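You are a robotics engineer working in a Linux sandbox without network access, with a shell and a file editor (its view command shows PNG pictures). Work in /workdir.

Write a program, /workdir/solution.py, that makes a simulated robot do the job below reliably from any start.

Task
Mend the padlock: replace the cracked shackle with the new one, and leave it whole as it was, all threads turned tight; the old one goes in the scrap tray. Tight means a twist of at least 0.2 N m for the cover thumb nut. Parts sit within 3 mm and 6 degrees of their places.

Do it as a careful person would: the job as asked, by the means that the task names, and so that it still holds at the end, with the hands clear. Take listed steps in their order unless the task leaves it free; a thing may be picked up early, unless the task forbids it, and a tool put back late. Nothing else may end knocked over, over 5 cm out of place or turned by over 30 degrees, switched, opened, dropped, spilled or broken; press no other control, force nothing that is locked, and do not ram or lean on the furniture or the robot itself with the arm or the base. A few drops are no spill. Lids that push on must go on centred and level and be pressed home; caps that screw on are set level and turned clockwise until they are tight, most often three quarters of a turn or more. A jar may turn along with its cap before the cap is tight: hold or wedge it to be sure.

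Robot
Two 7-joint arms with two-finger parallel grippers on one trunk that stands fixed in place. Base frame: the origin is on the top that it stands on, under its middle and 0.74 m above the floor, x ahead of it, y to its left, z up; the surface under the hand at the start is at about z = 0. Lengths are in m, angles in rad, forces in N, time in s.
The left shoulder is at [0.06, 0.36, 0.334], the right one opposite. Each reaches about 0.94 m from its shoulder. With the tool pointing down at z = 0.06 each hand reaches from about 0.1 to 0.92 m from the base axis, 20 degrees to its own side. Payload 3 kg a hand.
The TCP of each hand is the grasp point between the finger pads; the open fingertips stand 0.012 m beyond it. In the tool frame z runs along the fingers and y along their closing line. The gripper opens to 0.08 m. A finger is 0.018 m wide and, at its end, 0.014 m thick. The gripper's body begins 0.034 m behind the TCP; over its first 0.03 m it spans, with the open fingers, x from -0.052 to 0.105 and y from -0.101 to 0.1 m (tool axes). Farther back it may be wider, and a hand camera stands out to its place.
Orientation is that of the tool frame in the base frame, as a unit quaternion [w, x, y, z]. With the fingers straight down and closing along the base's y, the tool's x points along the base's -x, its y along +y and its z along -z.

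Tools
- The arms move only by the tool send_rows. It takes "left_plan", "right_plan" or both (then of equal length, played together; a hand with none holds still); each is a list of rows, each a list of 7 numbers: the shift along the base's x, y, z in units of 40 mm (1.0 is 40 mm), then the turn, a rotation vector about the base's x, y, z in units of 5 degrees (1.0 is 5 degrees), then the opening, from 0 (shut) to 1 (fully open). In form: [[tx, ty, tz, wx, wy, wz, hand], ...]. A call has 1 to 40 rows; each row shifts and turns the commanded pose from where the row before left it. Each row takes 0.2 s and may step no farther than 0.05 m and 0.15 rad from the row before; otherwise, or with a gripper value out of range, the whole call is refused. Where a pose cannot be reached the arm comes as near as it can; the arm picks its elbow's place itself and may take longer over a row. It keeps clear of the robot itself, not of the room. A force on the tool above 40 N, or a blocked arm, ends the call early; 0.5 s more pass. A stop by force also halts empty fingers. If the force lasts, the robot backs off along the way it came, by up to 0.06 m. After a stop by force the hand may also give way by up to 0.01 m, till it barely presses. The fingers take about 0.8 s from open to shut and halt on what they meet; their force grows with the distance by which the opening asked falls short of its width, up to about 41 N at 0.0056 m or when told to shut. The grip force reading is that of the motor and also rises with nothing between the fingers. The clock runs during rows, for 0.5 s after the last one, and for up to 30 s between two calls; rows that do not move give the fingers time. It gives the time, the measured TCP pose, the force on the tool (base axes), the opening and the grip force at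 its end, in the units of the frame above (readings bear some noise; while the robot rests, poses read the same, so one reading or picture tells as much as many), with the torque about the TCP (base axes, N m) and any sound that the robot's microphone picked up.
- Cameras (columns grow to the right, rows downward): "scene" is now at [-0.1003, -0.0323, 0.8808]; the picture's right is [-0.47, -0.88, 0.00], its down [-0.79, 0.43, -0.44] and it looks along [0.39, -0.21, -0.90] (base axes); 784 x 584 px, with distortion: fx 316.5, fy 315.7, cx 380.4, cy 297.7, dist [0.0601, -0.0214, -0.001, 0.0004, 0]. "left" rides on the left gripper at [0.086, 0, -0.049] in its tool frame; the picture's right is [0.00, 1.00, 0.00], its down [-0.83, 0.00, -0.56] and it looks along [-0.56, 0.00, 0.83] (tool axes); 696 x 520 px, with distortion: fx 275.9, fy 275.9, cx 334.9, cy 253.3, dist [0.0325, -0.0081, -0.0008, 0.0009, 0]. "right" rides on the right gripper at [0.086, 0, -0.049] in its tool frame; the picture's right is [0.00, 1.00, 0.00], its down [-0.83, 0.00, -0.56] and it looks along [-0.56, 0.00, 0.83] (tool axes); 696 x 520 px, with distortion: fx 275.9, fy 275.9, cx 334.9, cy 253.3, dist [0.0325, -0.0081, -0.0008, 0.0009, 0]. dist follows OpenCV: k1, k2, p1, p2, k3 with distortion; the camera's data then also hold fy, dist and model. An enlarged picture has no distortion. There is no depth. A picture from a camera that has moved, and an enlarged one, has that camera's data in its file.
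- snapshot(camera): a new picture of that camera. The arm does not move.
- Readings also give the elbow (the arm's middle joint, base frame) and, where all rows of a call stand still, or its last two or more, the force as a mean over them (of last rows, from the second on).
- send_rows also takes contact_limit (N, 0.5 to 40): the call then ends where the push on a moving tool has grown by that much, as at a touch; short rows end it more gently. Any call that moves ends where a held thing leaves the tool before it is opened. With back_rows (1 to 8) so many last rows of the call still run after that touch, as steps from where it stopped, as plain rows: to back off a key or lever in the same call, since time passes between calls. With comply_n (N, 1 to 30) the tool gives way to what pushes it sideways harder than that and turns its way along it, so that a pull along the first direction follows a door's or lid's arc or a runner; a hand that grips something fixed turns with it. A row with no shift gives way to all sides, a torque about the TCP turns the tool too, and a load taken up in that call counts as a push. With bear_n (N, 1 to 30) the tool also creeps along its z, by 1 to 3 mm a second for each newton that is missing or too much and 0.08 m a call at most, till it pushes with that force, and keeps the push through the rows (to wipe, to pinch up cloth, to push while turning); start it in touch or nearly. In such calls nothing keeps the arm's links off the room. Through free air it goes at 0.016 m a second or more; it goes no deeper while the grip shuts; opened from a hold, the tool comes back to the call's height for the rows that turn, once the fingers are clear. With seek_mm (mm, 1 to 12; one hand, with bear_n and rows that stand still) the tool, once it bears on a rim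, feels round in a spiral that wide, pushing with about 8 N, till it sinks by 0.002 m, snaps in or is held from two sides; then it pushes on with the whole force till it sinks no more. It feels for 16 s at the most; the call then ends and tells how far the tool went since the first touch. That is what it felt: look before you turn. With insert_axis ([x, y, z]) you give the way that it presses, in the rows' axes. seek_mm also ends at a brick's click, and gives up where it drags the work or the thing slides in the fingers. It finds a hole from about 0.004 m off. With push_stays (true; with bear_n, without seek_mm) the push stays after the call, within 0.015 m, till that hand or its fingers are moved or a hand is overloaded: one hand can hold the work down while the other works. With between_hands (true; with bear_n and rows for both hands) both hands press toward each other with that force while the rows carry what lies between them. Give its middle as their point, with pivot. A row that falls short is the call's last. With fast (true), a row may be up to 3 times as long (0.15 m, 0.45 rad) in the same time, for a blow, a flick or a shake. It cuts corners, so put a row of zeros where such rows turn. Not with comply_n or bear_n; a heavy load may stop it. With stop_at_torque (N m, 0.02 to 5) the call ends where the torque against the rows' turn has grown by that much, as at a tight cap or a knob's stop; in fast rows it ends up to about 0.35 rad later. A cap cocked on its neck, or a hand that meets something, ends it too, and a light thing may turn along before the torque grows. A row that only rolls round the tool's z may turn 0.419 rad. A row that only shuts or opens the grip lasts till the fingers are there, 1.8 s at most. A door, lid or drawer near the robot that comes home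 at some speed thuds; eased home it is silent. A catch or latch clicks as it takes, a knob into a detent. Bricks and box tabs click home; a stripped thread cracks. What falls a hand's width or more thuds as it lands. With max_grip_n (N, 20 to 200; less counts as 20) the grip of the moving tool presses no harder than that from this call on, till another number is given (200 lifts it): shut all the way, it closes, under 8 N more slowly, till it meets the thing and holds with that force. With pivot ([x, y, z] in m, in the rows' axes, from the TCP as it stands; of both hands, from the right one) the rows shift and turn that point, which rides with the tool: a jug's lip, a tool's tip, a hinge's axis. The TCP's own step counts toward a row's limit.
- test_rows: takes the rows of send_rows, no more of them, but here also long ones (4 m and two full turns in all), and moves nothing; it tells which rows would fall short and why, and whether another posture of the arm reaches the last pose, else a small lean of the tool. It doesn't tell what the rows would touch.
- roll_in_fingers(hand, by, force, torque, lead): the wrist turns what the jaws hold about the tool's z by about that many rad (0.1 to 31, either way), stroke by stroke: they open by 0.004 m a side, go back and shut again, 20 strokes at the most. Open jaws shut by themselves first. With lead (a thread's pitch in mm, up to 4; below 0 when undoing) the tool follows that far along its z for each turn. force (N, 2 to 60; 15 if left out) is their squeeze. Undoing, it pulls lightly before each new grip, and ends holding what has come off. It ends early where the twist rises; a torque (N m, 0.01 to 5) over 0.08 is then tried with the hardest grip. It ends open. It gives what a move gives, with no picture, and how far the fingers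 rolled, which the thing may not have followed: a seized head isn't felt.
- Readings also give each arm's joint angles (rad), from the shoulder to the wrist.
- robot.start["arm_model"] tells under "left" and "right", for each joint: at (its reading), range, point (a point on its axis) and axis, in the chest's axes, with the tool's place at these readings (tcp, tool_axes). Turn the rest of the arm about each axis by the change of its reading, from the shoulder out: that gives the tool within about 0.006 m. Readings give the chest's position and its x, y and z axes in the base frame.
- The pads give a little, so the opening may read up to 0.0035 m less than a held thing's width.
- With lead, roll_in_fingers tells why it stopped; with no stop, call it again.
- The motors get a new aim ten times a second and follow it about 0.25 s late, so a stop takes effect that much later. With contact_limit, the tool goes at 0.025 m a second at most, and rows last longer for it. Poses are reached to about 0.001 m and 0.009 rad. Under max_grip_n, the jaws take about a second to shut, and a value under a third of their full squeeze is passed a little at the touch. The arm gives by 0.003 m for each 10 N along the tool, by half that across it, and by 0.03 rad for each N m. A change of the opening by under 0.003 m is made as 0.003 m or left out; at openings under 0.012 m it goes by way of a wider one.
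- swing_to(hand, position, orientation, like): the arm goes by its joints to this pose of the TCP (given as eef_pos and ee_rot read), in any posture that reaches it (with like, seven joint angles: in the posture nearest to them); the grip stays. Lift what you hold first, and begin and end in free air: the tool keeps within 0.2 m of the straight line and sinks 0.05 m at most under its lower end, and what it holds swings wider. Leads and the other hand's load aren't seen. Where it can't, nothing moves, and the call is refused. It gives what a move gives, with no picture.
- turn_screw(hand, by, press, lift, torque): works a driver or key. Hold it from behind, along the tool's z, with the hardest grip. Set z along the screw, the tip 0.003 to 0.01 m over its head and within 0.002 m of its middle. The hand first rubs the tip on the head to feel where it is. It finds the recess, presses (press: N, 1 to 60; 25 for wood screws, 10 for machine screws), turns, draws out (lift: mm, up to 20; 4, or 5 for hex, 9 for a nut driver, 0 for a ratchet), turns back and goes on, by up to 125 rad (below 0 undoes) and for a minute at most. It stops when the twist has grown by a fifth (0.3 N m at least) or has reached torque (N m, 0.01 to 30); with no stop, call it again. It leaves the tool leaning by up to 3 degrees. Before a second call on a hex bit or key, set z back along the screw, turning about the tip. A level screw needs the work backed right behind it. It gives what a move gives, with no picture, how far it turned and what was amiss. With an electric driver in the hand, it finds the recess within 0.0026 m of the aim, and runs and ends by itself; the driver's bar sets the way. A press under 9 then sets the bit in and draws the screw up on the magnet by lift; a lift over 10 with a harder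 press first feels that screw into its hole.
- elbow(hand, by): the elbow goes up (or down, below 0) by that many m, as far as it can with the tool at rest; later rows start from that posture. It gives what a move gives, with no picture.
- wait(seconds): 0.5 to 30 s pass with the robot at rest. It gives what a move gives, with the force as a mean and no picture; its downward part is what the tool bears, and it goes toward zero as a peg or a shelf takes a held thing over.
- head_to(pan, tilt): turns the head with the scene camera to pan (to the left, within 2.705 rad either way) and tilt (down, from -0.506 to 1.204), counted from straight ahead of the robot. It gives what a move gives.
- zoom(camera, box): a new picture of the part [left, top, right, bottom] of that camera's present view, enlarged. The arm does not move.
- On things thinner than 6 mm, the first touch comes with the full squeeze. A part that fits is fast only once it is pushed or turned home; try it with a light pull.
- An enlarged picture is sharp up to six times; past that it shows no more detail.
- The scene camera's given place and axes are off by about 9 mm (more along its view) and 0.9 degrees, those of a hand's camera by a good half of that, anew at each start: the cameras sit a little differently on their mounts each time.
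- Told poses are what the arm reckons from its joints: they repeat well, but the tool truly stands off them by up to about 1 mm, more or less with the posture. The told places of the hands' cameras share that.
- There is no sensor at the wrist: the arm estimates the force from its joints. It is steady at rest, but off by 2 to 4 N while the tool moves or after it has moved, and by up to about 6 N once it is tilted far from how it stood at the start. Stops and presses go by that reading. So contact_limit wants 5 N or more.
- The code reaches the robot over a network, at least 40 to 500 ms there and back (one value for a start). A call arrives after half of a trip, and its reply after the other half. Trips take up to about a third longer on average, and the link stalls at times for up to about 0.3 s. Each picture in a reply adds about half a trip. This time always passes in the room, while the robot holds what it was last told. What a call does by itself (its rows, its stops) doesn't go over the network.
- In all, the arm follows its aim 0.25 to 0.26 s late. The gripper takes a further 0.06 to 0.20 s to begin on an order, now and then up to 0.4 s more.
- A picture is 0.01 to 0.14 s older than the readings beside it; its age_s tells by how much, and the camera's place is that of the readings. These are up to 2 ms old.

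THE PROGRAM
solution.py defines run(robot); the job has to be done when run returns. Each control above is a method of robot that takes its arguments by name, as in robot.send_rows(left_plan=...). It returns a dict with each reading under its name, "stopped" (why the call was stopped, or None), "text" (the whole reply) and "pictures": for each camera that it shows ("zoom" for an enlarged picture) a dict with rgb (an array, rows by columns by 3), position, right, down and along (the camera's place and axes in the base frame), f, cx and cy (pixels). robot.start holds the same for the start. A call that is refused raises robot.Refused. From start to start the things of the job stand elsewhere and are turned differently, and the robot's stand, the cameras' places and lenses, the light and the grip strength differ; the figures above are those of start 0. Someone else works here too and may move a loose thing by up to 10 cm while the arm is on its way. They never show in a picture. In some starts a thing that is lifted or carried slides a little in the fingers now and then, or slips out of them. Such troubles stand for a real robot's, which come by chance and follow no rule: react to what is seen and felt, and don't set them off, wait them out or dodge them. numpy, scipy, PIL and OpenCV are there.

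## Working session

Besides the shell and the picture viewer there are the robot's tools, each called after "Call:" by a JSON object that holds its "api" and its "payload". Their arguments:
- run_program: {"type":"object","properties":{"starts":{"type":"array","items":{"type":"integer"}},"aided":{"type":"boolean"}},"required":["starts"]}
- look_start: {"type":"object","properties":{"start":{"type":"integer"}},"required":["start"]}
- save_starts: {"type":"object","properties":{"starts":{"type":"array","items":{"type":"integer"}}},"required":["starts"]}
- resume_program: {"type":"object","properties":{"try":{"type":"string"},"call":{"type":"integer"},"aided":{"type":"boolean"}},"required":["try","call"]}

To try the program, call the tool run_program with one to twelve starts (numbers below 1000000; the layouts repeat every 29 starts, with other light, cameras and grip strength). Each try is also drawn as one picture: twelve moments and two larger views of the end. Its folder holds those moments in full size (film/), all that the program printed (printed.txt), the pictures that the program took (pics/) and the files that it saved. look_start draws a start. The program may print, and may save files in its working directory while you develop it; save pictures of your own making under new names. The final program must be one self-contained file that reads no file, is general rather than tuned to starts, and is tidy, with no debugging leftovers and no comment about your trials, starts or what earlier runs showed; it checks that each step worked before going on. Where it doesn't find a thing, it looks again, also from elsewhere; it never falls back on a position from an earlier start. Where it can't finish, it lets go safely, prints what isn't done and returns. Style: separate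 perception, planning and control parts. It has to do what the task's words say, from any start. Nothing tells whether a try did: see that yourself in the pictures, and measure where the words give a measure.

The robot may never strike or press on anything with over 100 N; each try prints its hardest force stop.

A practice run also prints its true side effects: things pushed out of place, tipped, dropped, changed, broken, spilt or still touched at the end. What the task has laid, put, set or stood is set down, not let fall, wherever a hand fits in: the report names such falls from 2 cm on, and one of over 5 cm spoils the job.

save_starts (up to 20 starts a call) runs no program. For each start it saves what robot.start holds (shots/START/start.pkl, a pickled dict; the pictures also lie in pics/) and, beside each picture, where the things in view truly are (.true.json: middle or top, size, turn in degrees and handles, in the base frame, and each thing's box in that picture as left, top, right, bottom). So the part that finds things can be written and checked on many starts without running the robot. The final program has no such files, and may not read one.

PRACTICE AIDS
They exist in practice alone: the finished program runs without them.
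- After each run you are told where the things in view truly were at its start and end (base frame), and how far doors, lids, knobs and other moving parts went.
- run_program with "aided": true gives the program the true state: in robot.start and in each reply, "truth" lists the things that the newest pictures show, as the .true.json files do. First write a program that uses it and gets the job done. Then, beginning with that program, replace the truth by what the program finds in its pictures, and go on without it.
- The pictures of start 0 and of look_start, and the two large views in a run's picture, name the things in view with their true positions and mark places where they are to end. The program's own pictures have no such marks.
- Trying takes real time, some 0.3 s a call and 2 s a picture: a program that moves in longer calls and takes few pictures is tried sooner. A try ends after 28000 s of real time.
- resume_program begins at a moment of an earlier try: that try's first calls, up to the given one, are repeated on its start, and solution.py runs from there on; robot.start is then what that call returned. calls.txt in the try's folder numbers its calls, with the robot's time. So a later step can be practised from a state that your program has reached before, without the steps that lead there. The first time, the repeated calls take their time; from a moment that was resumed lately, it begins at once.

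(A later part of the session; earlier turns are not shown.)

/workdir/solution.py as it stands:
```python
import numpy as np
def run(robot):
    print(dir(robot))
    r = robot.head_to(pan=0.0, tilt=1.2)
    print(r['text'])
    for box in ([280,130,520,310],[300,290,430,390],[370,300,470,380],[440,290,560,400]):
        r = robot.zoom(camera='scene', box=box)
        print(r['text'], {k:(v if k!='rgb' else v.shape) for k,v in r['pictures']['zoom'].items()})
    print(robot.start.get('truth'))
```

Call:
{"api": "run_program", "payload": {"starts": [1], "aided": true}}

```text
start 1: the program ran to its end; ended at 2 s after 5 calls; force stops 0; side effects: none; picture: runs/004_start1/film.png
truly, at the start (base frame, m): new shackle middle [0.14, 0.111, 0.02], turned 31.0 degrees; padlock cover middle [0.158, -0.03, 0.031], turned -90.0 degrees; cover thumb nut middle [0.147, -0.03, 0.042], turned -90.0 degrees; cracked shackle middle [0.183, -0.03, 0.021], turned -90.0 degrees; mend scrap top [0.178, -0.202, 0.015], turned -90.0 degrees; padlock leaflet middle [0.437, -0.081, 0.133], turned -86.0 degrees
truly, at the end (base frame, m): new shackle middle [0.14, 0.111, 0.02], turned 31.0 degrees; padlock cover middle [0.158, -0.03, 0.031], turned -90.0 degrees; cover thumb nut middle [0.147, -0.03, 0.042], turned -90.0 degrees; cracked shackle middle [0.183, -0.03, 0.021], turned -90.0 degrees; mend scrap top [0.178, -0.202, 0.015], turned -90.0 degrees; padlock leaflet middle [0.437, -0.081, 0.133], turned -86.0 degrees
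1]
right_ee_rot: [0.0, 0.0, 1.0, 0.001]
right_wrist_force: [0.0, 0.3, -0.3]
right_moment: [-0.03, -0.02, -0.01]
right_finger_gap: 0.08
right_gripper_force: 0.1
right_joint angles: [-0.003, -0.29, 0.002, 2.478, 0.003, 0.953, -0.002]
right_elbow: [0.049, -0.36, 0.6601]
chest position: [-0.0001, 0.0, 0.3341]
chest axes: [[1.0, 0.0, 0.0], [0.0, 1.0, 0.0], [0.0, 0.0, 1.0]]
head pan, tilt: [0.0, 1.201]
3.28 times; it has an f, cx and cy of its own {'position': array([-0.0994,  0.    ,  0.8753]), 'right': array([ 2.e-04, -1.e+00,  0.e+00]), 'down': array([-9.320e-01, -2.000e-04, -3.624e-01]), 'along': array([ 3.624e-01,  1.000e-04, -9.320e-01]), 'f': 1193.1, 'cx': 328.9, 'cy': 544.2, 'age_s': 0.109, 'rgb': (585, 784, 3)}
5.85 times; it has an f, cx and cy of its own {'position': array([-0.0994,  0.    ,  0.8753]), 'right': array([ 1.e-04, -1.e+00,  0.e+00]), 'down': array([-9.320e-01, -1.000e-04, -3.624e-01]), 'along': array([ 3.624e-01,  1.000e-04, -9.320e-01]), 'f': 2127.6, 'cx': 481.6, 'cy': 45.1, 'age_s': 0.09, 'rgb': (585, 784, 3)}
7.31 times; it has an f, cx and cy of its own {'position': array([-0.0994,  0.    ,  0.8753]), 'right': array([ 1.e-04, -1.e+00,  0.e+00]), 'down': array([-9.320e-01, -1.000e-04, -3.624e-01]), 'along': array([ 0.3624,  0.    , -0.932 ]), 'f': 2659.5, 'cx': 103.6, 'cy': -17.0, 'age_s': 0.084, 'rgb': (585, 784, 3)}
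5.33 times; it has an f, cx and cy of its own {'position': array([-0.0994,  0.    ,  0.8753]), 'right': array([ 1.e-04, -1.e+00,  0.e+00]), 'down': array([-9.320e-01, -1.000e-04, -3.624e-01]), 'along': array([ 0.3624,  0.    , -0.932 ]), 'f': 1937.7, 'cx': -237.9, 'cy': 41.0, 'age_s': 0.111, 'rgb': (585, 784, 3)}
[{'name': 'new shackle', 'centre': [0.14, 0.111, 0.02], 'size': [0.058, 0.092, 0.014], 'yaw': 31.0, 'tilt': 10, 'foot_top_z': [0.008, 0.032]}, {'name': 'padlock cover', 'centre': [0.158, -0.03, 0.031], 'size': [0.076, 0.056, 0.008], 'yaw': -90.0, 'tilt': 0, 'foot_top_z': [0.027, 0.035]}, {'name': 'cover thumb nut', 'centre': [0.147, -0.03, 0.042], 'size': [0.026, 0.026, 0.013], 'yaw': -90.0, 'tilt': 0, 'foot_top_z': [0.035, 0.048]}, {'name': 'cracked shackle', 'centre': [0.183, -0.03, 0.021], 'size': [0.058, 0.092, 0.014], 'yaw': -90.0, 'tilt': 0, 'foot_top_z': [0.014, 0.028]}, {'name': 'mend scrap', 'top': [0.178, -0.202, 0.015], 'size': [0.104, 0.134], 'yaw': -90.0}, {'name': 'padlock leaflet', 'centre': [0.437, -0.081, 0.133], 'size': [0.42, 0.193, 0.265], 'yaw': -86.0, 'tilt': 0, 'foot_top_z': [0.0, 0.265]}]
```

```bash
cd /workdir; ls -R runs/004_start1; head -30 runs/004_start1/printed.txt; cat runs/004_start1/calls.txt
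```

```text
runs/004_start1:
calls.txt
film
film.png
pics
printed.txt
solution.py

runs/004_start1/film:
00_0s.png
01_0s.png
02_0s.png
03_0s.png
04_0s.png
05_0s.png
06_2s.png
07_2s.png
08_2s.png
09_2s.png
10_2s.png
11_2s.png

runs/004_start1/pics:
000_left.json
000_left.png
000_right.json
000_right.png
000_scene.json
000_scene.png
002_zoom.json
002_zoom.png
003_zoom.json
003_zoom.png
004_zoom.json
004_zoom.png
005_zoom.json
005_zoom.png
['Refused', '__class__', '__delattr__', '__dict__', '__dir__', '__doc__', '__eq__', '__firstlineno__', '__format__', '__ge__', '__getattr__', '__getattribute__', '__getstate__', '__gt__', '__hash__', '__init__', '__init_subclass__', '__le__', '__lt__', '__module__', '__ne__', '__new__', '__reduce__', '__reduce_ex__', '__repr__', '__setattr__', '__sizeof__', '__static_attributes__', '__str__', '__subclasshook__', '__weakref__', '_answer', '_n', 'start']
time: 1.3
left_eef_pos: [0.5678, 0.0685, 0.3542]
left_ee_rot: [0.001, 0.0, 1.0, 0.0]
left_wrist_force: [0.2, 0.2, 0.1]
left_moment: [-0.01, 0.08, -0.03]
left_finger_gap: 0.08
left_gripper_force: 0.1
left_joint angles: [0.457, 0.098, 0.066, 1.89, -0.007, 1.154, 0.525]
left_elbow: [0.1589, 0.3051, 0.6408]
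right_eef_pos: [0.4974, -0.3604, 0.2981]
right_ee_rot: [0.0, 0.0, 1.0, 0.001]
right_wrist_force: [0.0, 0.3, -0.3]
right_moment: [-0.03, -0.02, -0.01]
right_finger_gap: 0.08
right_gripper_force: 0.1
right_joint angles: [-0.003, -0.29, 0.002, 2.478, 0.003, 0.953, -0.002]
right_elbow: [0.049, -0.36, 0.6601]
chest position: [-0.0001, 0.0, 0.3341]
chest axes: [[1.0, 0.0, 0.0], [0.0, 1.0, 0.0], [0.0, 0.0, 1.0]]
head pan, tilt: [0.0, 1.201]
3.28 times; it has an f, cx and cy of its own {'position': array([-0.0994,  0.    ,  0.8753]), 'right': array([ 2.e-04, -1.e+00,  0.e+00]), 'down': array([-9.320e-01, -2.000e-04, -3.624e-01]), 'along': array([ 3.624e-01,  1.000e-04, -9.320e-01]), 'f': 1193.1, 'cx': 328.9, 'cy': 544.2, 'age_s': 0.109, 'rgb': (585, 784, 3)}
5.85 times; it has an f, cx and cy of its own {'position': array([-0.0994,  0.    ,  0.8753]), 'right': array([ 1.e-04, -1.e+00,  0.e+00]), 'down': array([-9.320e-01, -1.000e-04, -3.624e-01]), 'along': array([ 3.624e-01,  1.000e-04, -9.320e-01]), 'f': 2127.6, 'cx': 481.6, 'cy': 45.1, 'age_s': 0.09, 'rgb': (585, 784, 3)}
7.31 times; it has an f, cx and cy of its own {'position': array([-0.0994,  0.    ,  0.8753]), 'right': array([ 1.e-04, -1.e+00,  0.e+00]), 'down': array([-9.320e-01, -1.000e-04, -3.624e-01]), 'along': array([ 0.3624,  0.    , -0.932 ]), 'f': 2659.5, 'cx': 103.6, 'cy': -17.0, 'age_s': 0.084, 'rgb': (585, 784, 3)}
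5.33 times; it has an f, cx and cy of its own {'position': array([-0.0994,  0.    ,  0.8753]), 'right': array([ 1.e-04, -1.e+00,  0.e+00]), 'down': array([-9.320e-01, -1.000e-04, -3.624e-01]), 'along': array([ 0.3624,  0.    , -0.932 ]), 'f': 1937.7, 'cx': -237.9, 'cy': 41.0, 'age_s': 0.111, 'rgb': (585, 784, 3)}
[{'name': 'new shackle', 'centre': [0.14, 0.111, 0.02], 'size': [0.058, 0.092, 0.014], 'yaw': 31.0, 'tilt': 10, 'foot_top_z': [0.008, 0.032]}, {'name': 'padlock cover', 'centre': [0.158, -0.03, 0.031], 'size': [0.076, 0.056, 0.008], 'yaw': -90.0, 'tilt': 0, 'foot_top_z': [0.027, 0.035]}, {'name': 'cover thumb nut', 'centre': [0.147, -0.03, 0.042], 'size': [0.026, 0.026, 0.013], 'yaw': -90.0, 'tilt': 0, 'foot_top_z': [0.035, 0.048]}, {'name': 'cracked shackle', 'centre': [0.183, -0.03, 0.021], 'size': [0.058, 0.092, 0.014], 'yaw': -90.0, 'tilt': 0, 'foot_top_z': [0.014, 0.028]}, {'name': 'mend scrap', 'top': [0.178, -0.202, 0.015], 'size': [0.104, 0.134], 'yaw': -90.0}, {'name': 'padlock leaflet', 'centre': [0.437, -0.081, 0.133], 'size': [0.42, 0.193, 0.265], 'yaw': -86.0, 'tilt': 0, 'foot_top_z': [0.0, 0.265]}]
1 1.3 s head_to
2 1.4 s zoom
3 1.6 s zoom
4 1.7 s zoom
5 1.9 s zoom
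```

View /workdir/runs/004_start1/pics/002_zoom.png

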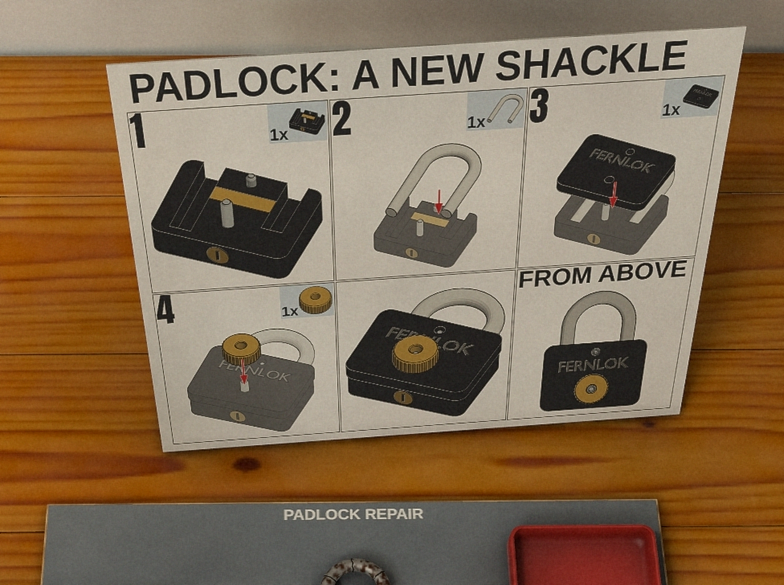

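View /workdir/runs/004_start1/pics/003_zoom.png

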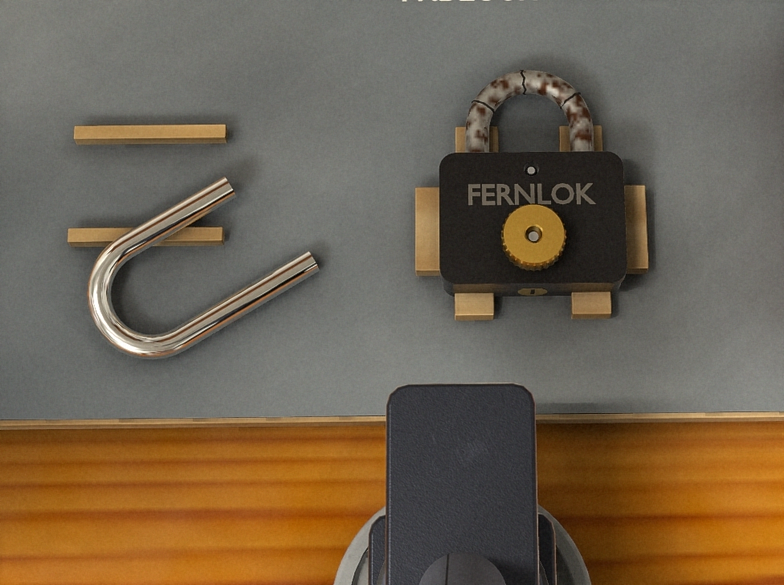

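View /workdir/runs/004_start1/film.png

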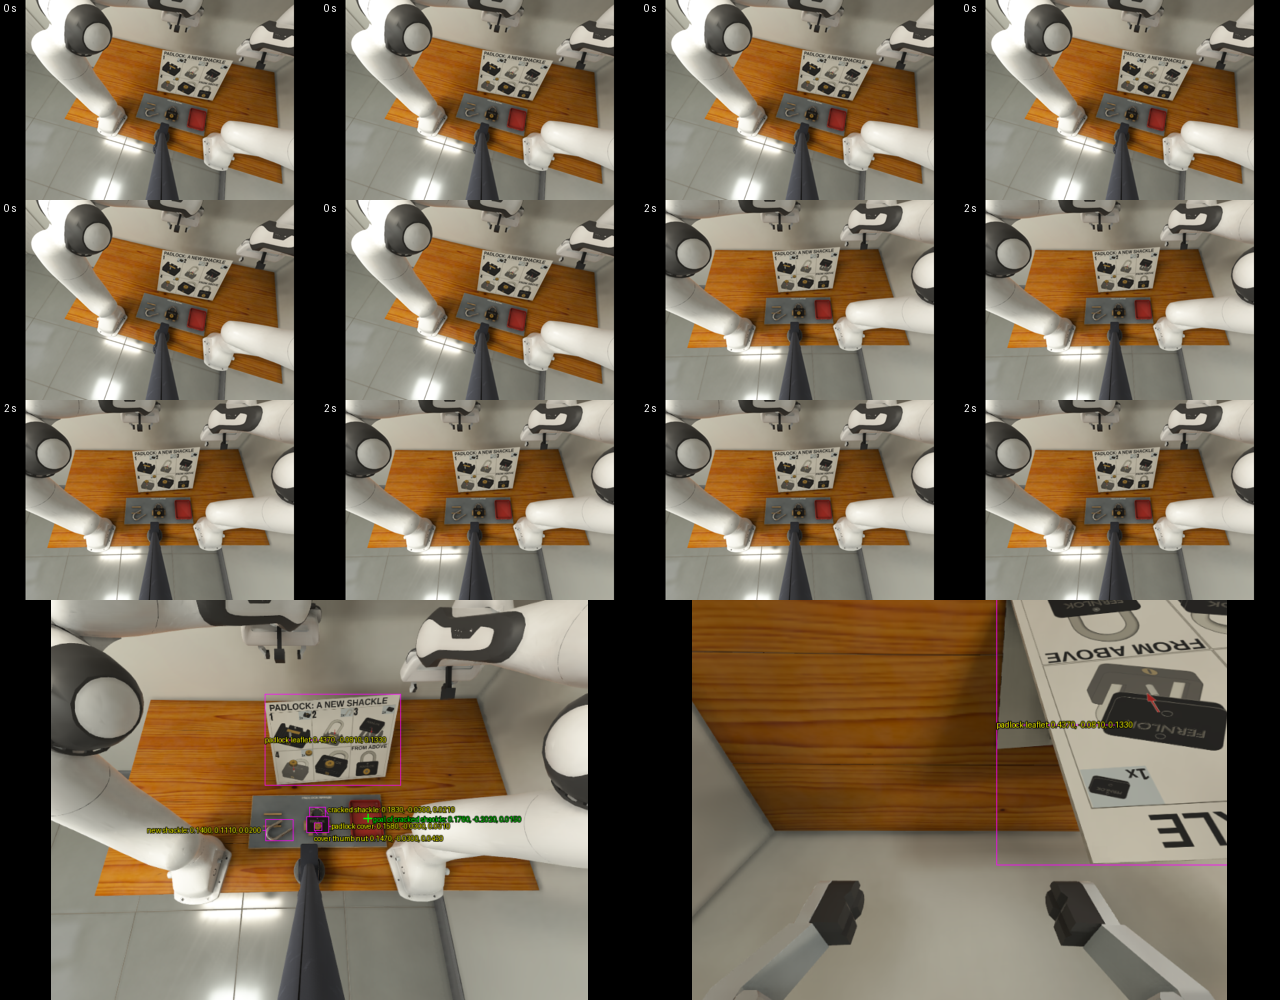

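```bash
cd /workdir; cat > lib0.py <<'E'
import numpy as np
from scipy.spatial.transform import Rotation as Rot
DOWN = np.diag([-1.,1.,-1.])
def yawR(deg): return Rot.from_euler('z',deg,degrees=True).as_matrix()@DOWN
def quatR(q): return Rot.from_quat([q[1],q[2],q[3],q[0]]).as_matrix()
class Arm:
    def __init__(s,robot,side):
        s.r=robot; s.side=side; s.upd(robot.start); s.g=min(1,robot.start[side+'_finger_gap']/0.08)
    def upd(s,r):
        s.last=r; s.p=np.array(r[s.side+'_eef_pos']); s.R=quatR(r[s.side+'_ee_rot'])
    def rows(s,p,R=None,g=None,step=0.04,astep=0.14,p0=None,R0=None,turn=None):
        p0=s.p if p0 is None else p0; R0=s.R if R0 is None else R0
        R=R0 if R is None else R; g=s.g if g is None else g
        d=np.array(p)-p0; w=Rot.from_matrix(R@R0.T).as_rotvec() if turn is None else np.array([0,0,np.radians(turn)])
        n=int(max(1,np.ceil(np.linalg.norm(d)/step),np.ceil(np.linalg.norm(w)/astep)))
        return [[*(d/n/0.04).tolist(),*(np.degrees(w)/n/5).tolist(),g]]*n
    def send(s,rows,**k):
        r=s.r.send_rows(**{s.side+'_plan':rows},**k); s.upd(r); s.g=rows[-1][6]
        print(s.side,'t',r['time'],'p',s.p,'rv',np.degrees(Rot.from_matrix(s.R@DOWN.T).as_rotvec()).round(1),'F',r[s.side+'_wrist_force'],'M',r[s.side+'_moment'],'gap',r[s.side+'_finger_gap'],r[s.side+'_gripper_force'],'q',r[s.side+'_joint angles'],r['stopped'], r['text'].split('head pan')[1].split('\n')[1:])
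        return r
    def go(s,p,R=None,g=None,step=0.04,turn=None,**k): return s.send(s.rows(p,R,g,step,turn=turn),**k)
    def test(s,rows): return s.r.test_rows(**{s.side+'_plan':rows})
E
cp lib0.py solution.py; cat >> solution.py <<'E'
def run(robot):
    robot.head_to(pan=0.0, tilt=1.2)
    robot.zoom(camera='scene', box=[315,150,415,225])
    robot.zoom(camera='scene', box=[380,150,480,225])
    L=Arm(robot,'left'); R=Arm(robot,'right')
    L.go([L.p[0],L.p[1],0.40]); R.go([R.p[0],R.p[1],0.40])
    L.go([0.45,0.35,0.40]); R.go([0.45,-0.4,0.40])
    for A in (L,R):
        for tgt in ([0.147,-0.03,0.042],[0.2,-0.03,0.025],[0.178,-0.202,0.03],[0.1,0.17,0.022],[0.1,0.12,0.022],[0.25,0.15,0.022]):
            for yaw in range(-180,181,45):
                up=np.array([tgt[0],tgt[1],0.25])
                mid=np.array([0.25,tgt[1],0.30])
                rows=A.rows(mid,turn=yaw,step=0.15,astep=0.45)+A.rows(up,p0=mid,step=0.1)+A.rows(tgt,p0=up,step=0.05)
                try:
                    t=A.test(rows)
                    print(A.side,tgt,yaw,len(rows),{k:v for k,v in t.items() if k!='pictures'})
                except robot.Refused as e: print('refused',e)
E
```

```text
(no output)
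```

Call:
{"api": "run_program", "payload": {"starts": [1], "aided": true}}

```text
start 1: the program ran to its end; ended at 18 s after 115 calls; force stops 1, the hardest at 40 N; side effects: none; picture: runs/005_start1/film.png
truly, at the start (base frame, m): new shackle middle [0.14, 0.111, 0.02], turned 31.0 degrees; padlock cover middle [0.158, -0.03, 0.031], turned -90.0 degrees; cover thumb nut middle [0.147, -0.03, 0.042], turned -90.0 degrees; cracked shackle middle [0.183, -0.03, 0.021], turned -90.0 degrees; mend scrap top [0.178, -0.202, 0.015], turned -90.0 degrees; padlock leaflet middle [0.437, -0.081, 0.133], turned -86.0 degrees
truly, at the end (base frame, m): new shackle middle [0.14, 0.111, 0.02], turned 31.0 degrees; padlock cover middle [0.158, -0.03, 0.031], turned -90.0 degrees; cover thumb nut middle [0.147, -0.03, 0.042], turned -90.0 degrees; cracked shackle middle [0.183, -0.03, 0.021], turned -90.0 degrees; mend scrap top [0.178, -0.202, 0.015], turned -90.0 degrees; padlock leaflet middle [0.437, -0.081, 0.133], turned -86.0 degrees
.056, 0.008], 'yaw': -90.0, 'tilt': 0, 'foot_top_z': [0.027, 0.035]}, {'name': 'cover thumb nut', 'centre': [0.147, -0.03, 0.042], 'size': [0.026, 0.026, 0.013], 'yaw': -90.0, 'tilt': 0, 'foot_top_z': [0.035, 0.048]}, {'name': 'cracked shackle', 'centre': [0.183, -0.03, 0.021], 'size': [0.058, 0.092, 0.014], 'yaw': -90.0, 'tilt': 0, 'foot_top_z': [0.014, 0.028]}, {'name': 'mend scrap', 'top': [0.178, -0.202, 0.015], 'size': [0.104, 0.134], 'yaw': -90.0}, {'name': 'padlock leaflet', 'centre': [0.437, -0.081, 0.133], 'size': [0.42, 0.193, 0.265], 'yaw': -86.0, 'tilt': 0, 'foot_top_z': [0.0, 0.265]}]}
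right [0.25, 0.15, 0.022] 135 12 {'stopped': None, 'text': 'every row is in reach', 'every row is in reach': '', 'truth': [{'name': 'new shackle', 'centre': [0.14, 0.111, 0.02], 'size': [0.058, 0.092, 0.014], 'yaw': 31.0, 'tilt': 10, 'foot_top_z': [0.008, 0.032]}, {'name': 'padlock cover', 'centre': [0.158, -0.03, 0.031], 'size': [0.076, 0.056, 0.008], 'yaw': -90.0, 'tilt': 0, 'foot_top_z': [0.027, 0.035]}, {'name': 'cover thumb nut', 'centre': [0.147, -0.03, 0.042], 'size': [0.026, 0.026, 0.013], 'yaw': -90.0, 'tilt': 0, 'foot_top_z': [0.035, 0.048]}, {'name': 'cracked shackle', 'centre': [0.183, -0.03, 0.021], 'size': [0.058, 0.092, 0.014], 'yaw': -90.0, 'tilt': 0, 'foot_top_z': [0.014, 0.028]}, {'name': 'mend scrap', 'top': [0.178, -0.202, 0.015], 'size': [0.104, 0.134], 'yaw': -90.0}, {'name': 'padlock leaflet', 'centre': [0.437, -0.081, 0.133], 'size': [0.42, 0.193, 0.265], 'yaw': -86.0, 'tilt': 0, 'foot_top_z': [0.0, 0.265]}]}
right [0.25, 0.15, 0.022] 180 13 {'stopped': None, 'text': 'every row is in reach', 'every row is in reach': '', 'truth': [{'name': 'new shackle', 'centre': [0.14, 0.111, 0.02], 'size': [0.058, 0.092, 0.014], 'yaw': 31.0, 'tilt': 10, 'foot_top_z': [0.008, 0.032]}, {'name': 'padlock cover', 'centre': [0.158, -0.03, 0.031], 'size': [0.076, 0.056, 0.008], 'yaw': -90.0, 'tilt': 0, 'foot_top_z': [0.027, 0.035]}, {'name': 'cover thumb nut', 'centre': [0.147, -0.03, 0.042], 'size': [0.026, 0.026, 0.013], 'yaw': -90.0, 'tilt': 0, 'foot_top_z': [0.035, 0.048]}, {'name': 'cracked shackle', 'centre': [0.183, -0.03, 0.021], 'size': [0.058, 0.092, 0.014], 'yaw': -90.0, 'tilt': 0, 'foot_top_z': [0.014, 0.028]}, {'name': 'mend scrap', 'top': [0.178, -0.202, 0.015], 'size': [0.104, 0.134], 'yaw': -90.0}, {'name': 'padlock leaflet', 'centre': [0.437, -0.081,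 0.133], 'size': [0.42, 0.193, 0.265], 'yaw': -86.0, 'tilt': 0, 'foot_top_z': [0.0, 0.265]}]}
```

```bash
cd /workdir; sed -e "s/, 'truth'.*//" runs/005_start1/printed.txt | cut -c1-420 | sed -e "s/{'stopped': None, 'text': //" | head -8;  sed -e "s/, 'truth'.*//" runs/005_start1/printed.txt | sed -e "s/{'stopped': None, 'text': //" | tail -n +5| cut -c1-200 
```

```text
left t 2.7 p [0.5669 0.0687 0.3722] rv [ 0.  -0.1  0. ] F [-0.7, 0.6, -0.3] M [-0.01, -0.04, -0.14] gap 0.08 0.0 q [0.457, 0.084, 0.068, 1.859, -0.007, 1.197, 0.525] stopped in row 2 (left hand): the arm was blocked; the commanded pose is now the measured one ['stops so far: 1', 'stopped in row 2 (left hand): the arm was blocked; the commanded pose is now the measured one']
right t 4.2 p [ 0.4969 -0.3598  0.3912] rv [ 0.1 -0.3  0.1] F [0.8, -0.5, 0.2] M [0.09, 0.06, -0.09] gap 0.08 0.1 q [-0.003, -0.379, 0.002, 2.316, 0.003, 1.199, -0.003] stopped in row 3 (right hand): the force on the tool passed its limit at 40 N (the readings are from after the stop); the commanded pose is now the measured one ['hardest press of base, trunk or arm so far: 44 N', 'stops so far: 2, the hardest at 40 N
left t 5.2 p [0.5589 0.0863 0.3721] rv [0. 0. 0.] F [0.1, 0.3, -0.3] M [0.09, 0.03, -0.2] gap 0.08 0.0 q [0.443, 0.038, 0.059, 1.918, -0.003, 1.187, 0.504] stopped in row 2 (left hand): the arm was blocked; the commanded pose is now the measured one ['hardest press of base, trunk or arm so far: 44 N', 'stops so far: 3, the hardest at 40 N', 'stopped in row 2 (left hand): the arm was blocked; the commanded pose is now
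right t 6.2 p [ 0.4495 -0.3999  0.3991] rv [ 0.2 -0.5  0.1] F [1.5, -0.2, 1.2] M [0.2, 0.12, 0.1] gap 0.08 0.0 q [-0.04, -0.531, -0.056, 2.423, -0.024, 1.243, -0.08] None ['hardest press of base, trunk or arm so far: 44 N', 'stops so far: 3, the hardest at 40 N']
left [0.147, -0.03, 0.042] -180 14 'every row is in reach', 'every row is in reach': ''
left [0.147, -0.03, 0.042] -135 13 'every row is in reach', 'every row is in reach': ''
left [0.147, -0.03, 0.042] -90 11 'every row is in reach', 'every row is in reach': ''
left [0.147, -0.03, 0.042] -45 10 'every row is in reach', 'every row is in reach': ''
left [0.147, -0.03, 0.042] -180 14 'every row is in reach', 'every row is in reach': ''
left [0.147, -0.03, 0.042] -135 13 'every row is in reach', 'every row is in reach': ''
left [0.147, -0.03, 0.042] -90 11 'every row is in reach', 'every row is in reach': ''
left [0.147, -0.03, 0.042] -45 10 'every row is in reach', 'every row is in reach': ''
left [0.147, -0.03, 0.042] 0 10 'every row is in reach', 'every row is in reach': ''
left [0.147, -0.03, 0.042] 45 10 'every row is in reach', 'every row is in reach': ''
left [0.147, -0.03, 0.042] 90 11 "left hand would fall short: row 6, 7, 8, 9, 10, 11 (row 6: the arm would meet the robot's body; short by 0.051 m and 0.0 rad; another posture of the arm reaches the l
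left [0.147, -0.03, 0.042] 135 13 "left hand would fall short: row 5, 6, 7, 8, 9, 10, 11, 12, 13 (row 5: the arm would meet the robot's body; short by 0.013 m and 0.087 rad; another posture of the arm
left [0.147, -0.03, 0.042] 180 14 "left hand would fall short: row 5, 6, 7, 8, 9, 10, 11, 12, 13, 14 (row 5: the arm would meet the robot's body; short by 0.029 m and 0.279 rad; another posture of the
left [0.2, -0.03, 0.025] -180 13 'every row is in reach', 'every row is in reach': ''
left [0.2, -0.03, 0.025] -135 12 'every row is in reach', 'every row is in reach': ''
left [0.2, -0.03, 0.025] -90 10 'every row is in reach', 'every row is in reach': ''
left [0.2, -0.03, 0.025] -45 9 'every row is in reach', 'every row is in reach': ''
left [0.2, -0.03, 0.025] 0 9 'every row is in reach', 'every row is in reach': ''
left [0.2, -0.03, 0.025] 45 9 'every row is in reach', 'every row is in reach': ''
left [0.2, -0.03, 0.025] 90 10 "left hand would fall short: row 10 (row 10: the arm would meet the robot's body; short by 0.01 m and 0.0 rad; another posture of the arm reaches the last pose)", 'left 
left [0.2, -0.03, 0.025] 135 12 "left hand would fall short: row 5, 6, 7, 8, 9, 10, 11, 12 (row 5: the arm would meet the robot's body; short by 0.013 m and 0.087 rad; another posture of the arm reach
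left [0.2, -0.03, 0.025] 180 13 "left hand would fall short: row 5, 6, 7, 8, 9, 10, 11, 12, 13 (row 5: the arm would meet the robot's body; short by 0.029 m and 0.279 rad; another posture of the arm r
left [0.178, -0.202, 0.03] -180 13 'every row is in reach', 'every row is in reach': ''
left [0.178, -0.202, 0.03] -135 12 'every row is in reach', 'every row is in reach': ''
left [0.178, -0.202, 0.03] -90 10 'left hand would fall short: row 5 (row 5: the arm would meet the other arm; short by 0.012 m and 0.0 rad; another posture of the arm reaches the last pose)', 'left h
left [0.178, -0.202, 0.03] -45 9 'left hand would fall short: row 4, 5, 6, 7, 8, 9 (row 4: the arm would meet the other arm; short by 0.033 m and 0.0 rad; no clear posture reaches the last pose from h
left [0.178, -0.202, 0.03] 0 9 'every row is in reach', 'every row is in reach': ''
left [0.178, -0.202, 0.03] 45 9 'left hand would fall short: row 4, 5, 6, 8, 9 (row 4: the arm would meet the other arm; short by 0.042 m and 0.0 rad; no clear posture reaches the last pose from here;
left [0.178, -0.202, 0.03] 90 10 "left hand would fall short: row 4, 5, 6, 7, 8, 9, 10 (row 4: the arm would meet the robot's body; short by 0.031 m and 0.122 rad; another posture of the arm reaches t
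left [0.178, -0.202, 0.03] 135 12 "left hand would fall short: row 5, 6, 7, 8, 9, 10, 11, 12 (row 5: the arm would meet the robot's body; short by 0.055 m and 0.297 rad; no clear posture reaches the l
left [0.178, -0.202, 0.03] 180 13 "left hand would fall short: row 5, 6, 7, 8, 9, 10, 11, 12, 13 (row 5: the arm would meet the robot's body; short by 0.058 m and 0.419 rad; another posture of the arm
left [0.1, 0.17, 0.022] -180 14 'left hand would fall short: row 9, 10, 11, 12, 13, 14 (row 9: joint 2, 4 at its end (1 is at the shoulder); short by 0.046 m and 0.0 rad; no clear posture reaches the 
left [0.1, 0.17, 0.022] -135 13 'left hand would fall short: row 8, 9, 10, 11, 12, 13 (row 8: joint 2, 4 at its end (1 is at the shoulder); short by 0.045 m and 0.0 rad; another posture of the arm rea
left [0.1, 0.17, 0.022] -90 11 'left hand would fall short: row 6, 7, 8, 9, 10, 11 (row 6: joint 2, 4 at its end (1 is at the shoulder); short by 0.041 m and 0.0 rad; no clear posture reaches the last
left [0.1, 0.17, 0.022] -45 10 'left hand would fall short: row 5, 6, 7, 8, 9, 10 (row 5: joint 2, 4 at its end (1 is at the shoulder); short by 0.04 m and 0.0 rad; another posture of the arm reaches 
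left [0.1, 0.17, 0.022] 0 10 'left hand would fall short: row 5, 6, 7, 8, 9, 10 (row 5: joint 2, 4 at its end (1 is at the shoulder); short by 0.04 m and 0.0 rad; no clear posture reaches the last pos
left [0.1, 0.17, 0.022] 45 10 "left hand would fall short: row 5, 6, 7, 8, 9, 10 (row 5: the arm would meet the robot's body; short by 0.052 m and 0.0 rad; another posture of the arm reaches the last 
left [0.1, 0.17, 0.022] 90 11 'left hand would fall short: row 6, 7, 8, 9, 10, 11 (row 6: joint 2, 4 at its end (1 is at the shoulder); short by 0.041 m and 0.0 rad; another posture of the arm reaches
left [0.1, 0.17, 0.022] 135 13 'left hand would fall short: row 6, 7, 8, 9, 10, 11, 12, 13 (row 6: joint 2, 7 at its end (1 is at the shoulder); short by 0.007 m and 0.052 rad; another posture of the 
left [0.1, 0.17, 0.022] 180 14 "left hand would fall short: row 6, 7, 8, 9, 10, 11, 12, 13, 14 (row 6: the arm would meet the robot's body; short by 0.045 m and 0.436 rad; no clear posture reaches the
left [0.1, 0.12, 0.022] -180 14 'left hand would fall short: row 11, 12, 13, 14 (row 11: joint 2, 4 at its end (1 is at the shoulder); short by 0.042 m and 0.0 rad; another posture of the arm reaches 
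left [0.1, 0.12, 0.022] -135 13 'left hand would fall short: row 10, 11, 12, 13 (row 10: joint 2, 4 at its end (1 is at the shoulder); short by 0.04 m and 0.0 rad; another posture of the arm reaches t
left [0.1, 0.12, 0.022] -90 11 'left hand would fall short: row 8, 9, 10, 11 (row 8: joint 2, 4 at its end (1 is at the shoulder); short by 0.035 m and 0.0 rad; another posture of the arm reaches the 
left [0.1, 0.12, 0.022] -45 10 'left hand would fall short: row 7, 8, 9, 10 (row 7: joint 2, 4 at its end (1 is at the shoulder); short by 0.035 m and 0.0 rad; another posture of the arm reaches the l
left [0.1, 0.12, 0.022] 0 10 'left hand would fall short: row 7, 8, 9, 10 (row 7: joint 2, 4 at its end (1 is at the shoulder); short by 0.035 m and 0.0 rad; another posture of the arm reaches the las
left [0.1, 0.12, 0.022] 45 10 'left hand would fall short: row 7, 8, 9, 10 (row 7: joint 2, 4 at its end (1 is at the shoulder); short by 0.035 m and 0.0 rad; another posture of the arm reaches the la
left [0.1, 0.12, 0.022] 90 11 'left hand would fall short: row 8, 9, 10, 11 (row 8: joint 2, 4, 7 at its end (1 is at the shoulder); short by 0.046 m and 0.0 rad; another posture of the arm reaches th
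left [0.1, 0.12, 0.022] 135 13 "left hand would fall short: row 6, 7, 8, 9, 10, 11, 12, 13 (row 6: the arm would meet the robot's body; short by 0.022 m and 0.175 rad; another posture of the arm reach
left [0.1, 0.12, 0.022] 180 14 "left hand would fall short: row 5, 6, 7, 8, 9, 10, 11, 12, 13, 14 (row 5: the arm would meet the robot's body; short by 0.007 m and 0.07 rad; another posture of the arm
left [0.25, 0.15, 0.022] -180 13 "left hand would fall short: row 12, 13 (row 12: the arm would meet the robot's body; short by 0.011 m and 0.0 rad; another posture of the arm reaches the last pose)",
left [0.25, 0.15, 0.022] -135 12 "left hand would fall short: row 11, 12 (row 11: the arm would meet the robot's body; short by 0.01 m and 0.0 rad; another posture of the arm reaches the last pose)", 
left [0.25, 0.15, 0.022] -90 10 'left hand would fall short: row 10 (row 10: joint 4 at its end (1 is at the shoulder); short by 0.043 m and 0.0 rad; another posture of the arm reaches the last pose)'
left [0.25, 0.15, 0.022] -45 9 'every row is in reach', 'every row is in reach': ''
left [0.25, 0.15, 0.022] 0 9 'every row is in reach', 'every row is in reach': ''
left [0.25, 0.15, 0.022] 45 9 'every row is in reach', 'every row is in reach': ''
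left [0.25, 0.15, 0.022] 90 10 'every row is in reach', 'every row is in reach': ''
left [0.25, 0.15, 0.022] 135 12 'left hand would fall short: row 6, 7, 8, 9, 10, 11, 12 (row 6: joint 2, 7 at its end (1 is at the shoulder); short by 0.012 m and 0.087 rad; another posture of the arm
left [0.25, 0.15, 0.022] 180 13 "left hand would fall short: row 6, 7, 8, 9, 10, 11, 12, 13 (row 6: the arm would meet the robot's body; short by 0.048 m and 0.471 rad; another posture of the arm reac
right [0.147, -0.03, 0.042] -180 14 "right hand would fall short: row 6, 7, 8, 9, 10, 11, 12, 13, 14 (row 6: the arm would meet the robot's body; short by 0.063 m and 0.454 rad; another posture of the
right [0.147, -0.03, 0.042] -135 13 "right hand would fall short: row 6, 7, 8, 9, 10, 11, 12, 13 (row 6: the arm would meet the robot's body; short by 0.052 m and 0.279 rad; another posture of the arm
right [0.147, -0.03, 0.042] -90 11 "right hand would fall short: row 8, 9, 10, 11 (row 8: the arm would meet the robot's body; short by 0.021 m and 0.0 rad; another posture of the arm reaches the last
right [0.147, -0.03, 0.042] -45 10 "right hand would fall short: row 10 (row 10: the arm would meet the robot's body; short by 0.021 m and 0.0 rad; another posture of the arm reaches the last pose)", 
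right [0.147, -0.03, 0.042] 0 10 'every row is in reach', 'every row is in reach': ''
right [0.147, -0.03, 0.042] 45 10 'every row is in reach', 'every row is in reach': ''
right [0.147, -0.03, 0.042] 90 11 'every row is in reach', 'every row is in reach': ''
right [0.147, -0.03, 0.042] 135 13 'every row is in reach', 'every row is in reach': ''
right [0.147, -0.03, 0.042] 180 14 'every row is in reach', 'every row is in reach': ''
right [0.2, -0.03, 0.025] -180 13 "right hand would fall short: row 6, 7, 8, 9, 10, 11, 12, 13 (row 6: the arm would meet the robot's body; short by 0.063 m and 0.454 rad; another posture of the arm r
right [0.2, -0.03, 0.025] -135 12 "right hand would fall short: row 6, 7, 8, 9, 10, 11, 12 (row 6: the arm would meet the robot's body; short by 0.052 m and 0.279 rad; another posture of the arm reach
right [0.2, -0.03, 0.025] -90 10 'every row is in reach', 'every row is in reach': ''
right [0.2, -0.03, 0.025] -45 9 'every row is in reach', 'every row is in reach': ''
right [0.2, -0.03, 0.025] 0 9 'every row is in reach', 'every row is in reach': ''
right [0.2, -0.03, 0.025] 45 9 'every row is in reach', 'every row is in reach': ''
right [0.2, -0.03, 0.025] 90 10 'every row is in reach', 'every row is in reach': ''
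right [0.2, -0.03, 0.025] 135 12 'every row is in reach', 'every row is in reach': ''
right [0.2, -0.03, 0.025] 180 13 'every row is in reach', 'every row is in reach': ''
right [0.178, -0.202, 0.03] -180 13 "right hand would fall short: row 6, 7, 8, 9, 10, 11, 12, 13 (row 6: the arm would meet the robot's body; short by 0.018 m and 0.209 rad; another posture of the arm
right [0.178, -0.202, 0.03] -135 12 'right hand would fall short: row 7, 8, 9, 10, 11, 12 (row 7: joint 2, 7 at its end (1 is at the shoulder); short by 0.086 m and 0.0 rad; another posture of the arm
right [0.178, -0.202, 0.03] -90 10 'right hand would fall short: row 5, 6, 7, 8, 9, 10 (row 5: joint 2, 4 at its end (1 is at the shoulder); short by 0.021 m and 0.0 rad; another posture of the arm re
right [0.178, -0.202, 0.03] -45 8 "right hand would fall short: row 3, 4, 5, 6, 7, 8 (row 3: the arm would meet the robot's body; short by 0.026 m and 0.0 rad; no clear posture reaches the last pose f
right [0.178, -0.202, 0.03] 0 8 'right hand would fall short: row 3, 4, 5, 6, 7, 8 (row 3: joint 2, 4 at its end (1 is at the shoulder); short by 0.023 m and 0.0 rad; another posture of the arm reache
right [0.178, -0.202, 0.03] 45 8 "right hand would fall short: row 3, 4, 5, 6, 7, 8 (row 3: the arm would meet the robot's body; short by 0.03 m and 0.0 rad; no clear posture reaches the last pose fro
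right [0.178, -0.202, 0.03] 90 10 'right hand would fall short: row 5, 6, 7, 8, 9, 10 (row 5: joint 2, 4 at its end (1 is at the shoulder); short by 0.023 m and 0.0 rad; another posture of the arm rea
right [0.178, -0.202, 0.03] 135 12 "right hand would fall short: row 7, 8, 9, 10, 11, 12 (row 7: the arm would meet the robot's body; short by 0.034 m and 0.0 rad; no clear posture reaches the last po
right [0.178, -0.202, 0.03] 180 13 "right hand would fall short: row 8, 9, 10, 11, 12, 13 (row 8: the arm would meet the robot's body; short by 0.033 m and 0.0 rad; another posture of the arm reaches 
right [0.1, 0.17, 0.022] -180 14 "right hand would fall short: row 5, 6, 7, 8, 9, 10, 11, 12, 13, 14 (row 5: the arm would meet the robot's body; short by 0.05 m and 0.262 rad; no clear posture reache
right [0.1, 0.17, 0.022] -135 13 "right hand would fall short: row 5, 6, 7, 8, 9, 10, 11, 12, 13 (row 5: the arm would meet the robot's body; short by 0.044 m and 0.175 rad; another posture of the arm
right [0.1, 0.17, 0.022] -90 12 "right hand would fall short: row 5, 6, 7, 8, 9, 10, 11, 12 (row 5: the arm would meet the robot's body; short by 0.028 m and 0.07 rad; no clear posture reaches the las
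right [0.1, 0.17, 0.022] -45 12 'right hand would fall short: row 7, 8, 9, 10 (row 7: the arm would meet the other arm; short by 0.073 m and 0.0 rad; another posture of the arm reaches the last pose)'
right [0.1, 0.17, 0.022] 0 12 'right hand would fall short: row 7, 8, 10, 11, 12 (row 7: the arm would meet the other arm; short by 0.017 m and 0.0 rad; no clear posture reaches the last pose from her
right [0.1, 0.17, 0.022] 45 12 'right hand would fall short: row 7, 8, 9, 10, 11, 12 (row 7: the arm would meet the other arm; short by 0.064 m and 0.0 rad; another posture of the arm reaches the last
right [0.1, 0.17, 0.022] 90 12 'every row is in reach', 'every row is in reach': ''
right [0.1, 0.17, 0.022] 135 13 'every row is in reach', 'every row is in reach': ''
right [0.1, 0.17, 0.022] 180 14 'right hand would fall short: row 9, 10, 11, 12, 13, 14 (row 9: the arm would meet the other arm; short by 0.025 m and 0.0 rad; no clear posture reaches the last pose f
right [0.1, 0.12, 0.022] -180 14 "right hand would fall short: row 5, 6, 7, 8, 9, 10, 11, 12, 13, 14 (row 5: the arm would meet the robot's body; short by 0.036 m and 0.209 rad; another posture of the
right [0.1, 0.12, 0.022] -135 13 "right hand would fall short: row 5, 6, 7, 8, 9, 10, 11, 12, 13 (row 5: the arm would meet the robot's body; short by 0.028 m and 0.122 rad; another posture of the arm
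right [0.1, 0.12, 0.022] -90 11 "right hand would fall short: row 4, 5, 6, 7, 8, 9, 10, 11 (row 4: the arm would meet the robot's body; short by 0.007 m and 0.017 rad; another posture of the arm reach
right [0.1, 0.12, 0.022] -45 11 "right hand would fall short: row 8, 9, 10, 11 (row 8: the arm would meet the robot's body; short by 0.023 m and 0.0 rad; another posture of the arm reaches the last po
right [0.1, 0.12, 0.022] 0 11 'every row is in reach', 'every row is in reach': ''
right [0.1, 0.12, 0.022] 45 11 'every row is in reach', 'every row is in reach': ''
right [0.1, 0.12, 0.022] 90 11 'every row is in reach', 'every row is in reach': ''
right [0.1, 0.12, 0.022] 135 13 'every row is in reach', 'every row is in reach': ''
right [0.1, 0.12, 0.022] 180 14 'every row is in reach', 'every row is in reach': ''
right [0.25, 0.15, 0.022] -180 13 "right hand would fall short: row 5, 6, 7, 8, 9, 10, 11, 12, 13 (row 5: the arm would meet the robot's body; short by 0.045 m and 0.244 rad; another posture of the ar
right [0.25, 0.15, 0.022] -135 12 "right hand would fall short: row 5, 6, 7, 8, 9, 10, 11, 12 (row 5: the arm would meet the robot's body; short by 0.037 m and 0.157 rad; another posture of the arm re
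right [0.25, 0.15, 0.022] -90 10 "right hand would fall short: row 4, 5, 6, 7, 8, 9, 10 (row 4: the arm would meet the robot's body; short by 0.02 m and 0.052 rad; another posture of the arm reaches t
right [0.25, 0.15, 0.022] -45 10 'every row is in reach', 'every row is in reach': ''
right [0.25, 0.15, 0.022] 0 10 'every row is in reach', 'every row is in reach': ''
right [0.25, 0.15, 0.022] 45 10 'every row is in reach', 'every row is in reach': ''
right [0.25, 0.15, 0.022] 90 10 'every row is in reach', 'every row is in reach': ''
right [0.25, 0.15, 0.022] 135 12 'every row is in reach', 'every row is in reach': ''
right [0.25, 0.15, 0.022] 180 13 'every row is in reach', 'every row is in reach': ''
```

View /workdir/runs/005_start1/film.png

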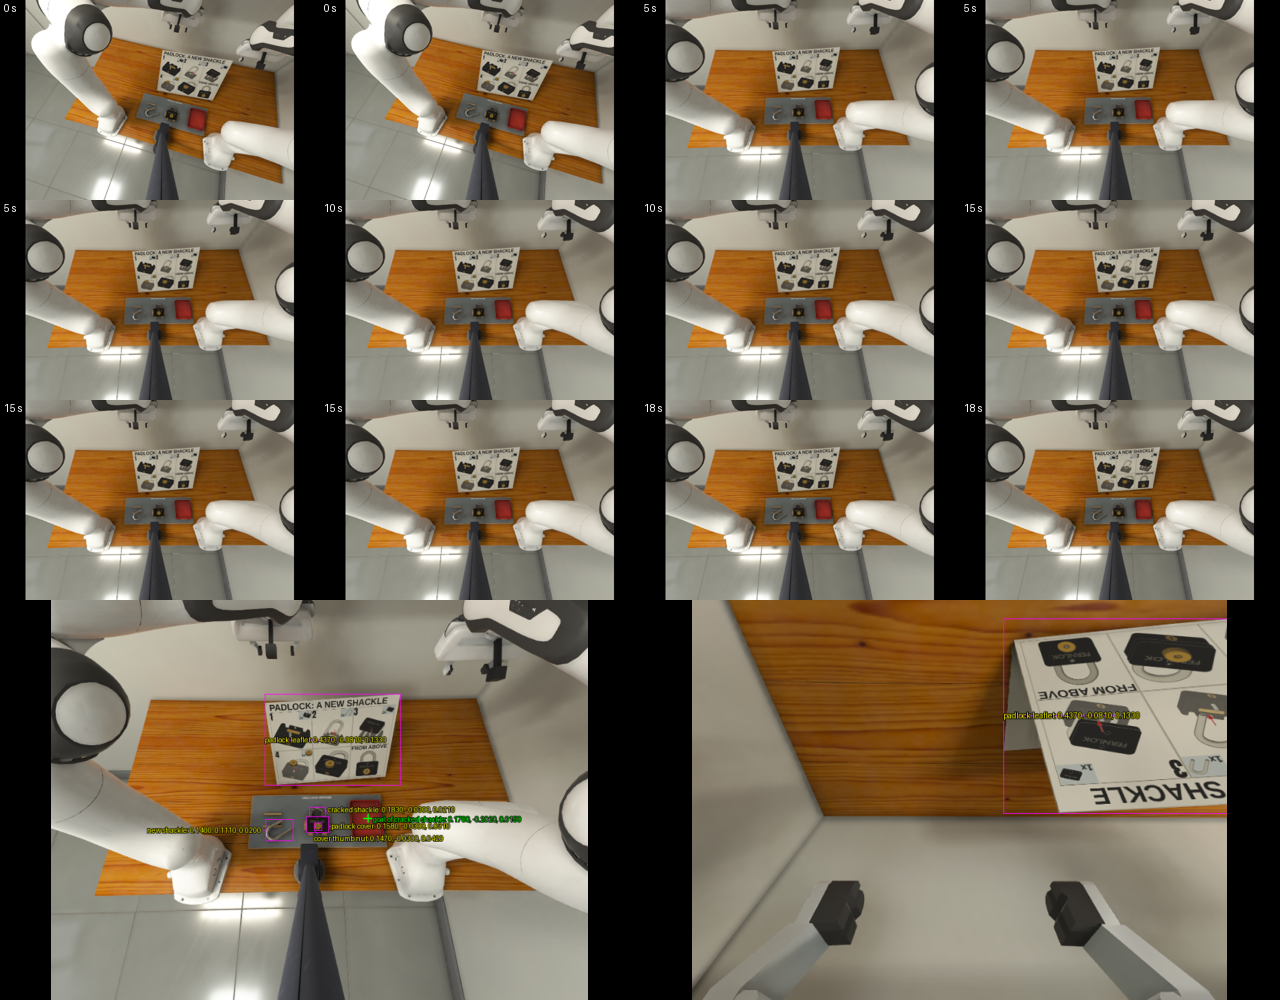

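```bash
cd /workdir; cp lib0.py solution.py; cat >> solution.py <<'E'
def run(robot):
    for pan,tilt in ((0,0.45),(-1.0,0.5),(1.0,0.5),(-2.0,0.6),(2.0,0.6),(0,0)):
        robot.head_to(pan=pan, tilt=tilt)
        robot.snapshot(camera='scene')
E
python3 - <<'E'
from PIL import Image
ims=[Image.open(f'shots/{i}/pics/000_scene.png').resize((313,233)) for i in range(29)]
M=Image.new('RGB',(313*6,233*5))
for i,im in enumerate(ims): M.paste(im,(313*(i%6),233*(i//6)))
M.save('m_scene.png')
E
```

```text
(no output)
```

Call:
{"api": "run_program", "payload": {"starts": [1], "aided": true}}

```text
start 1: the program ran to its end; ended at 16 s after 12 calls; force stops 0; side effects: none; picture: runs/006_start1/film.png
truly, at the start (base frame, m): new shackle middle [0.14, 0.111, 0.02], turned 31.0 degrees; padlock cover middle [0.158, -0.03, 0.031], turned -90.0 degrees; cover thumb nut middle [0.147, -0.03, 0.042], turned -90.0 degrees; cracked shackle middle [0.183, -0.03, 0.021], turned -90.0 degrees; mend scrap top [0.178, -0.202, 0.015], turned -90.0 degrees; padlock leaflet middle [0.437, -0.081, 0.133], turned -86.0 degrees
truly, at the end (base frame, m): padlock leaflet middle [0.437, -0.081, 0.133], turned -86.0 degrees; anchor leaflet middle [0.639, -0.03, 0.813], turned -90.0 degrees
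```

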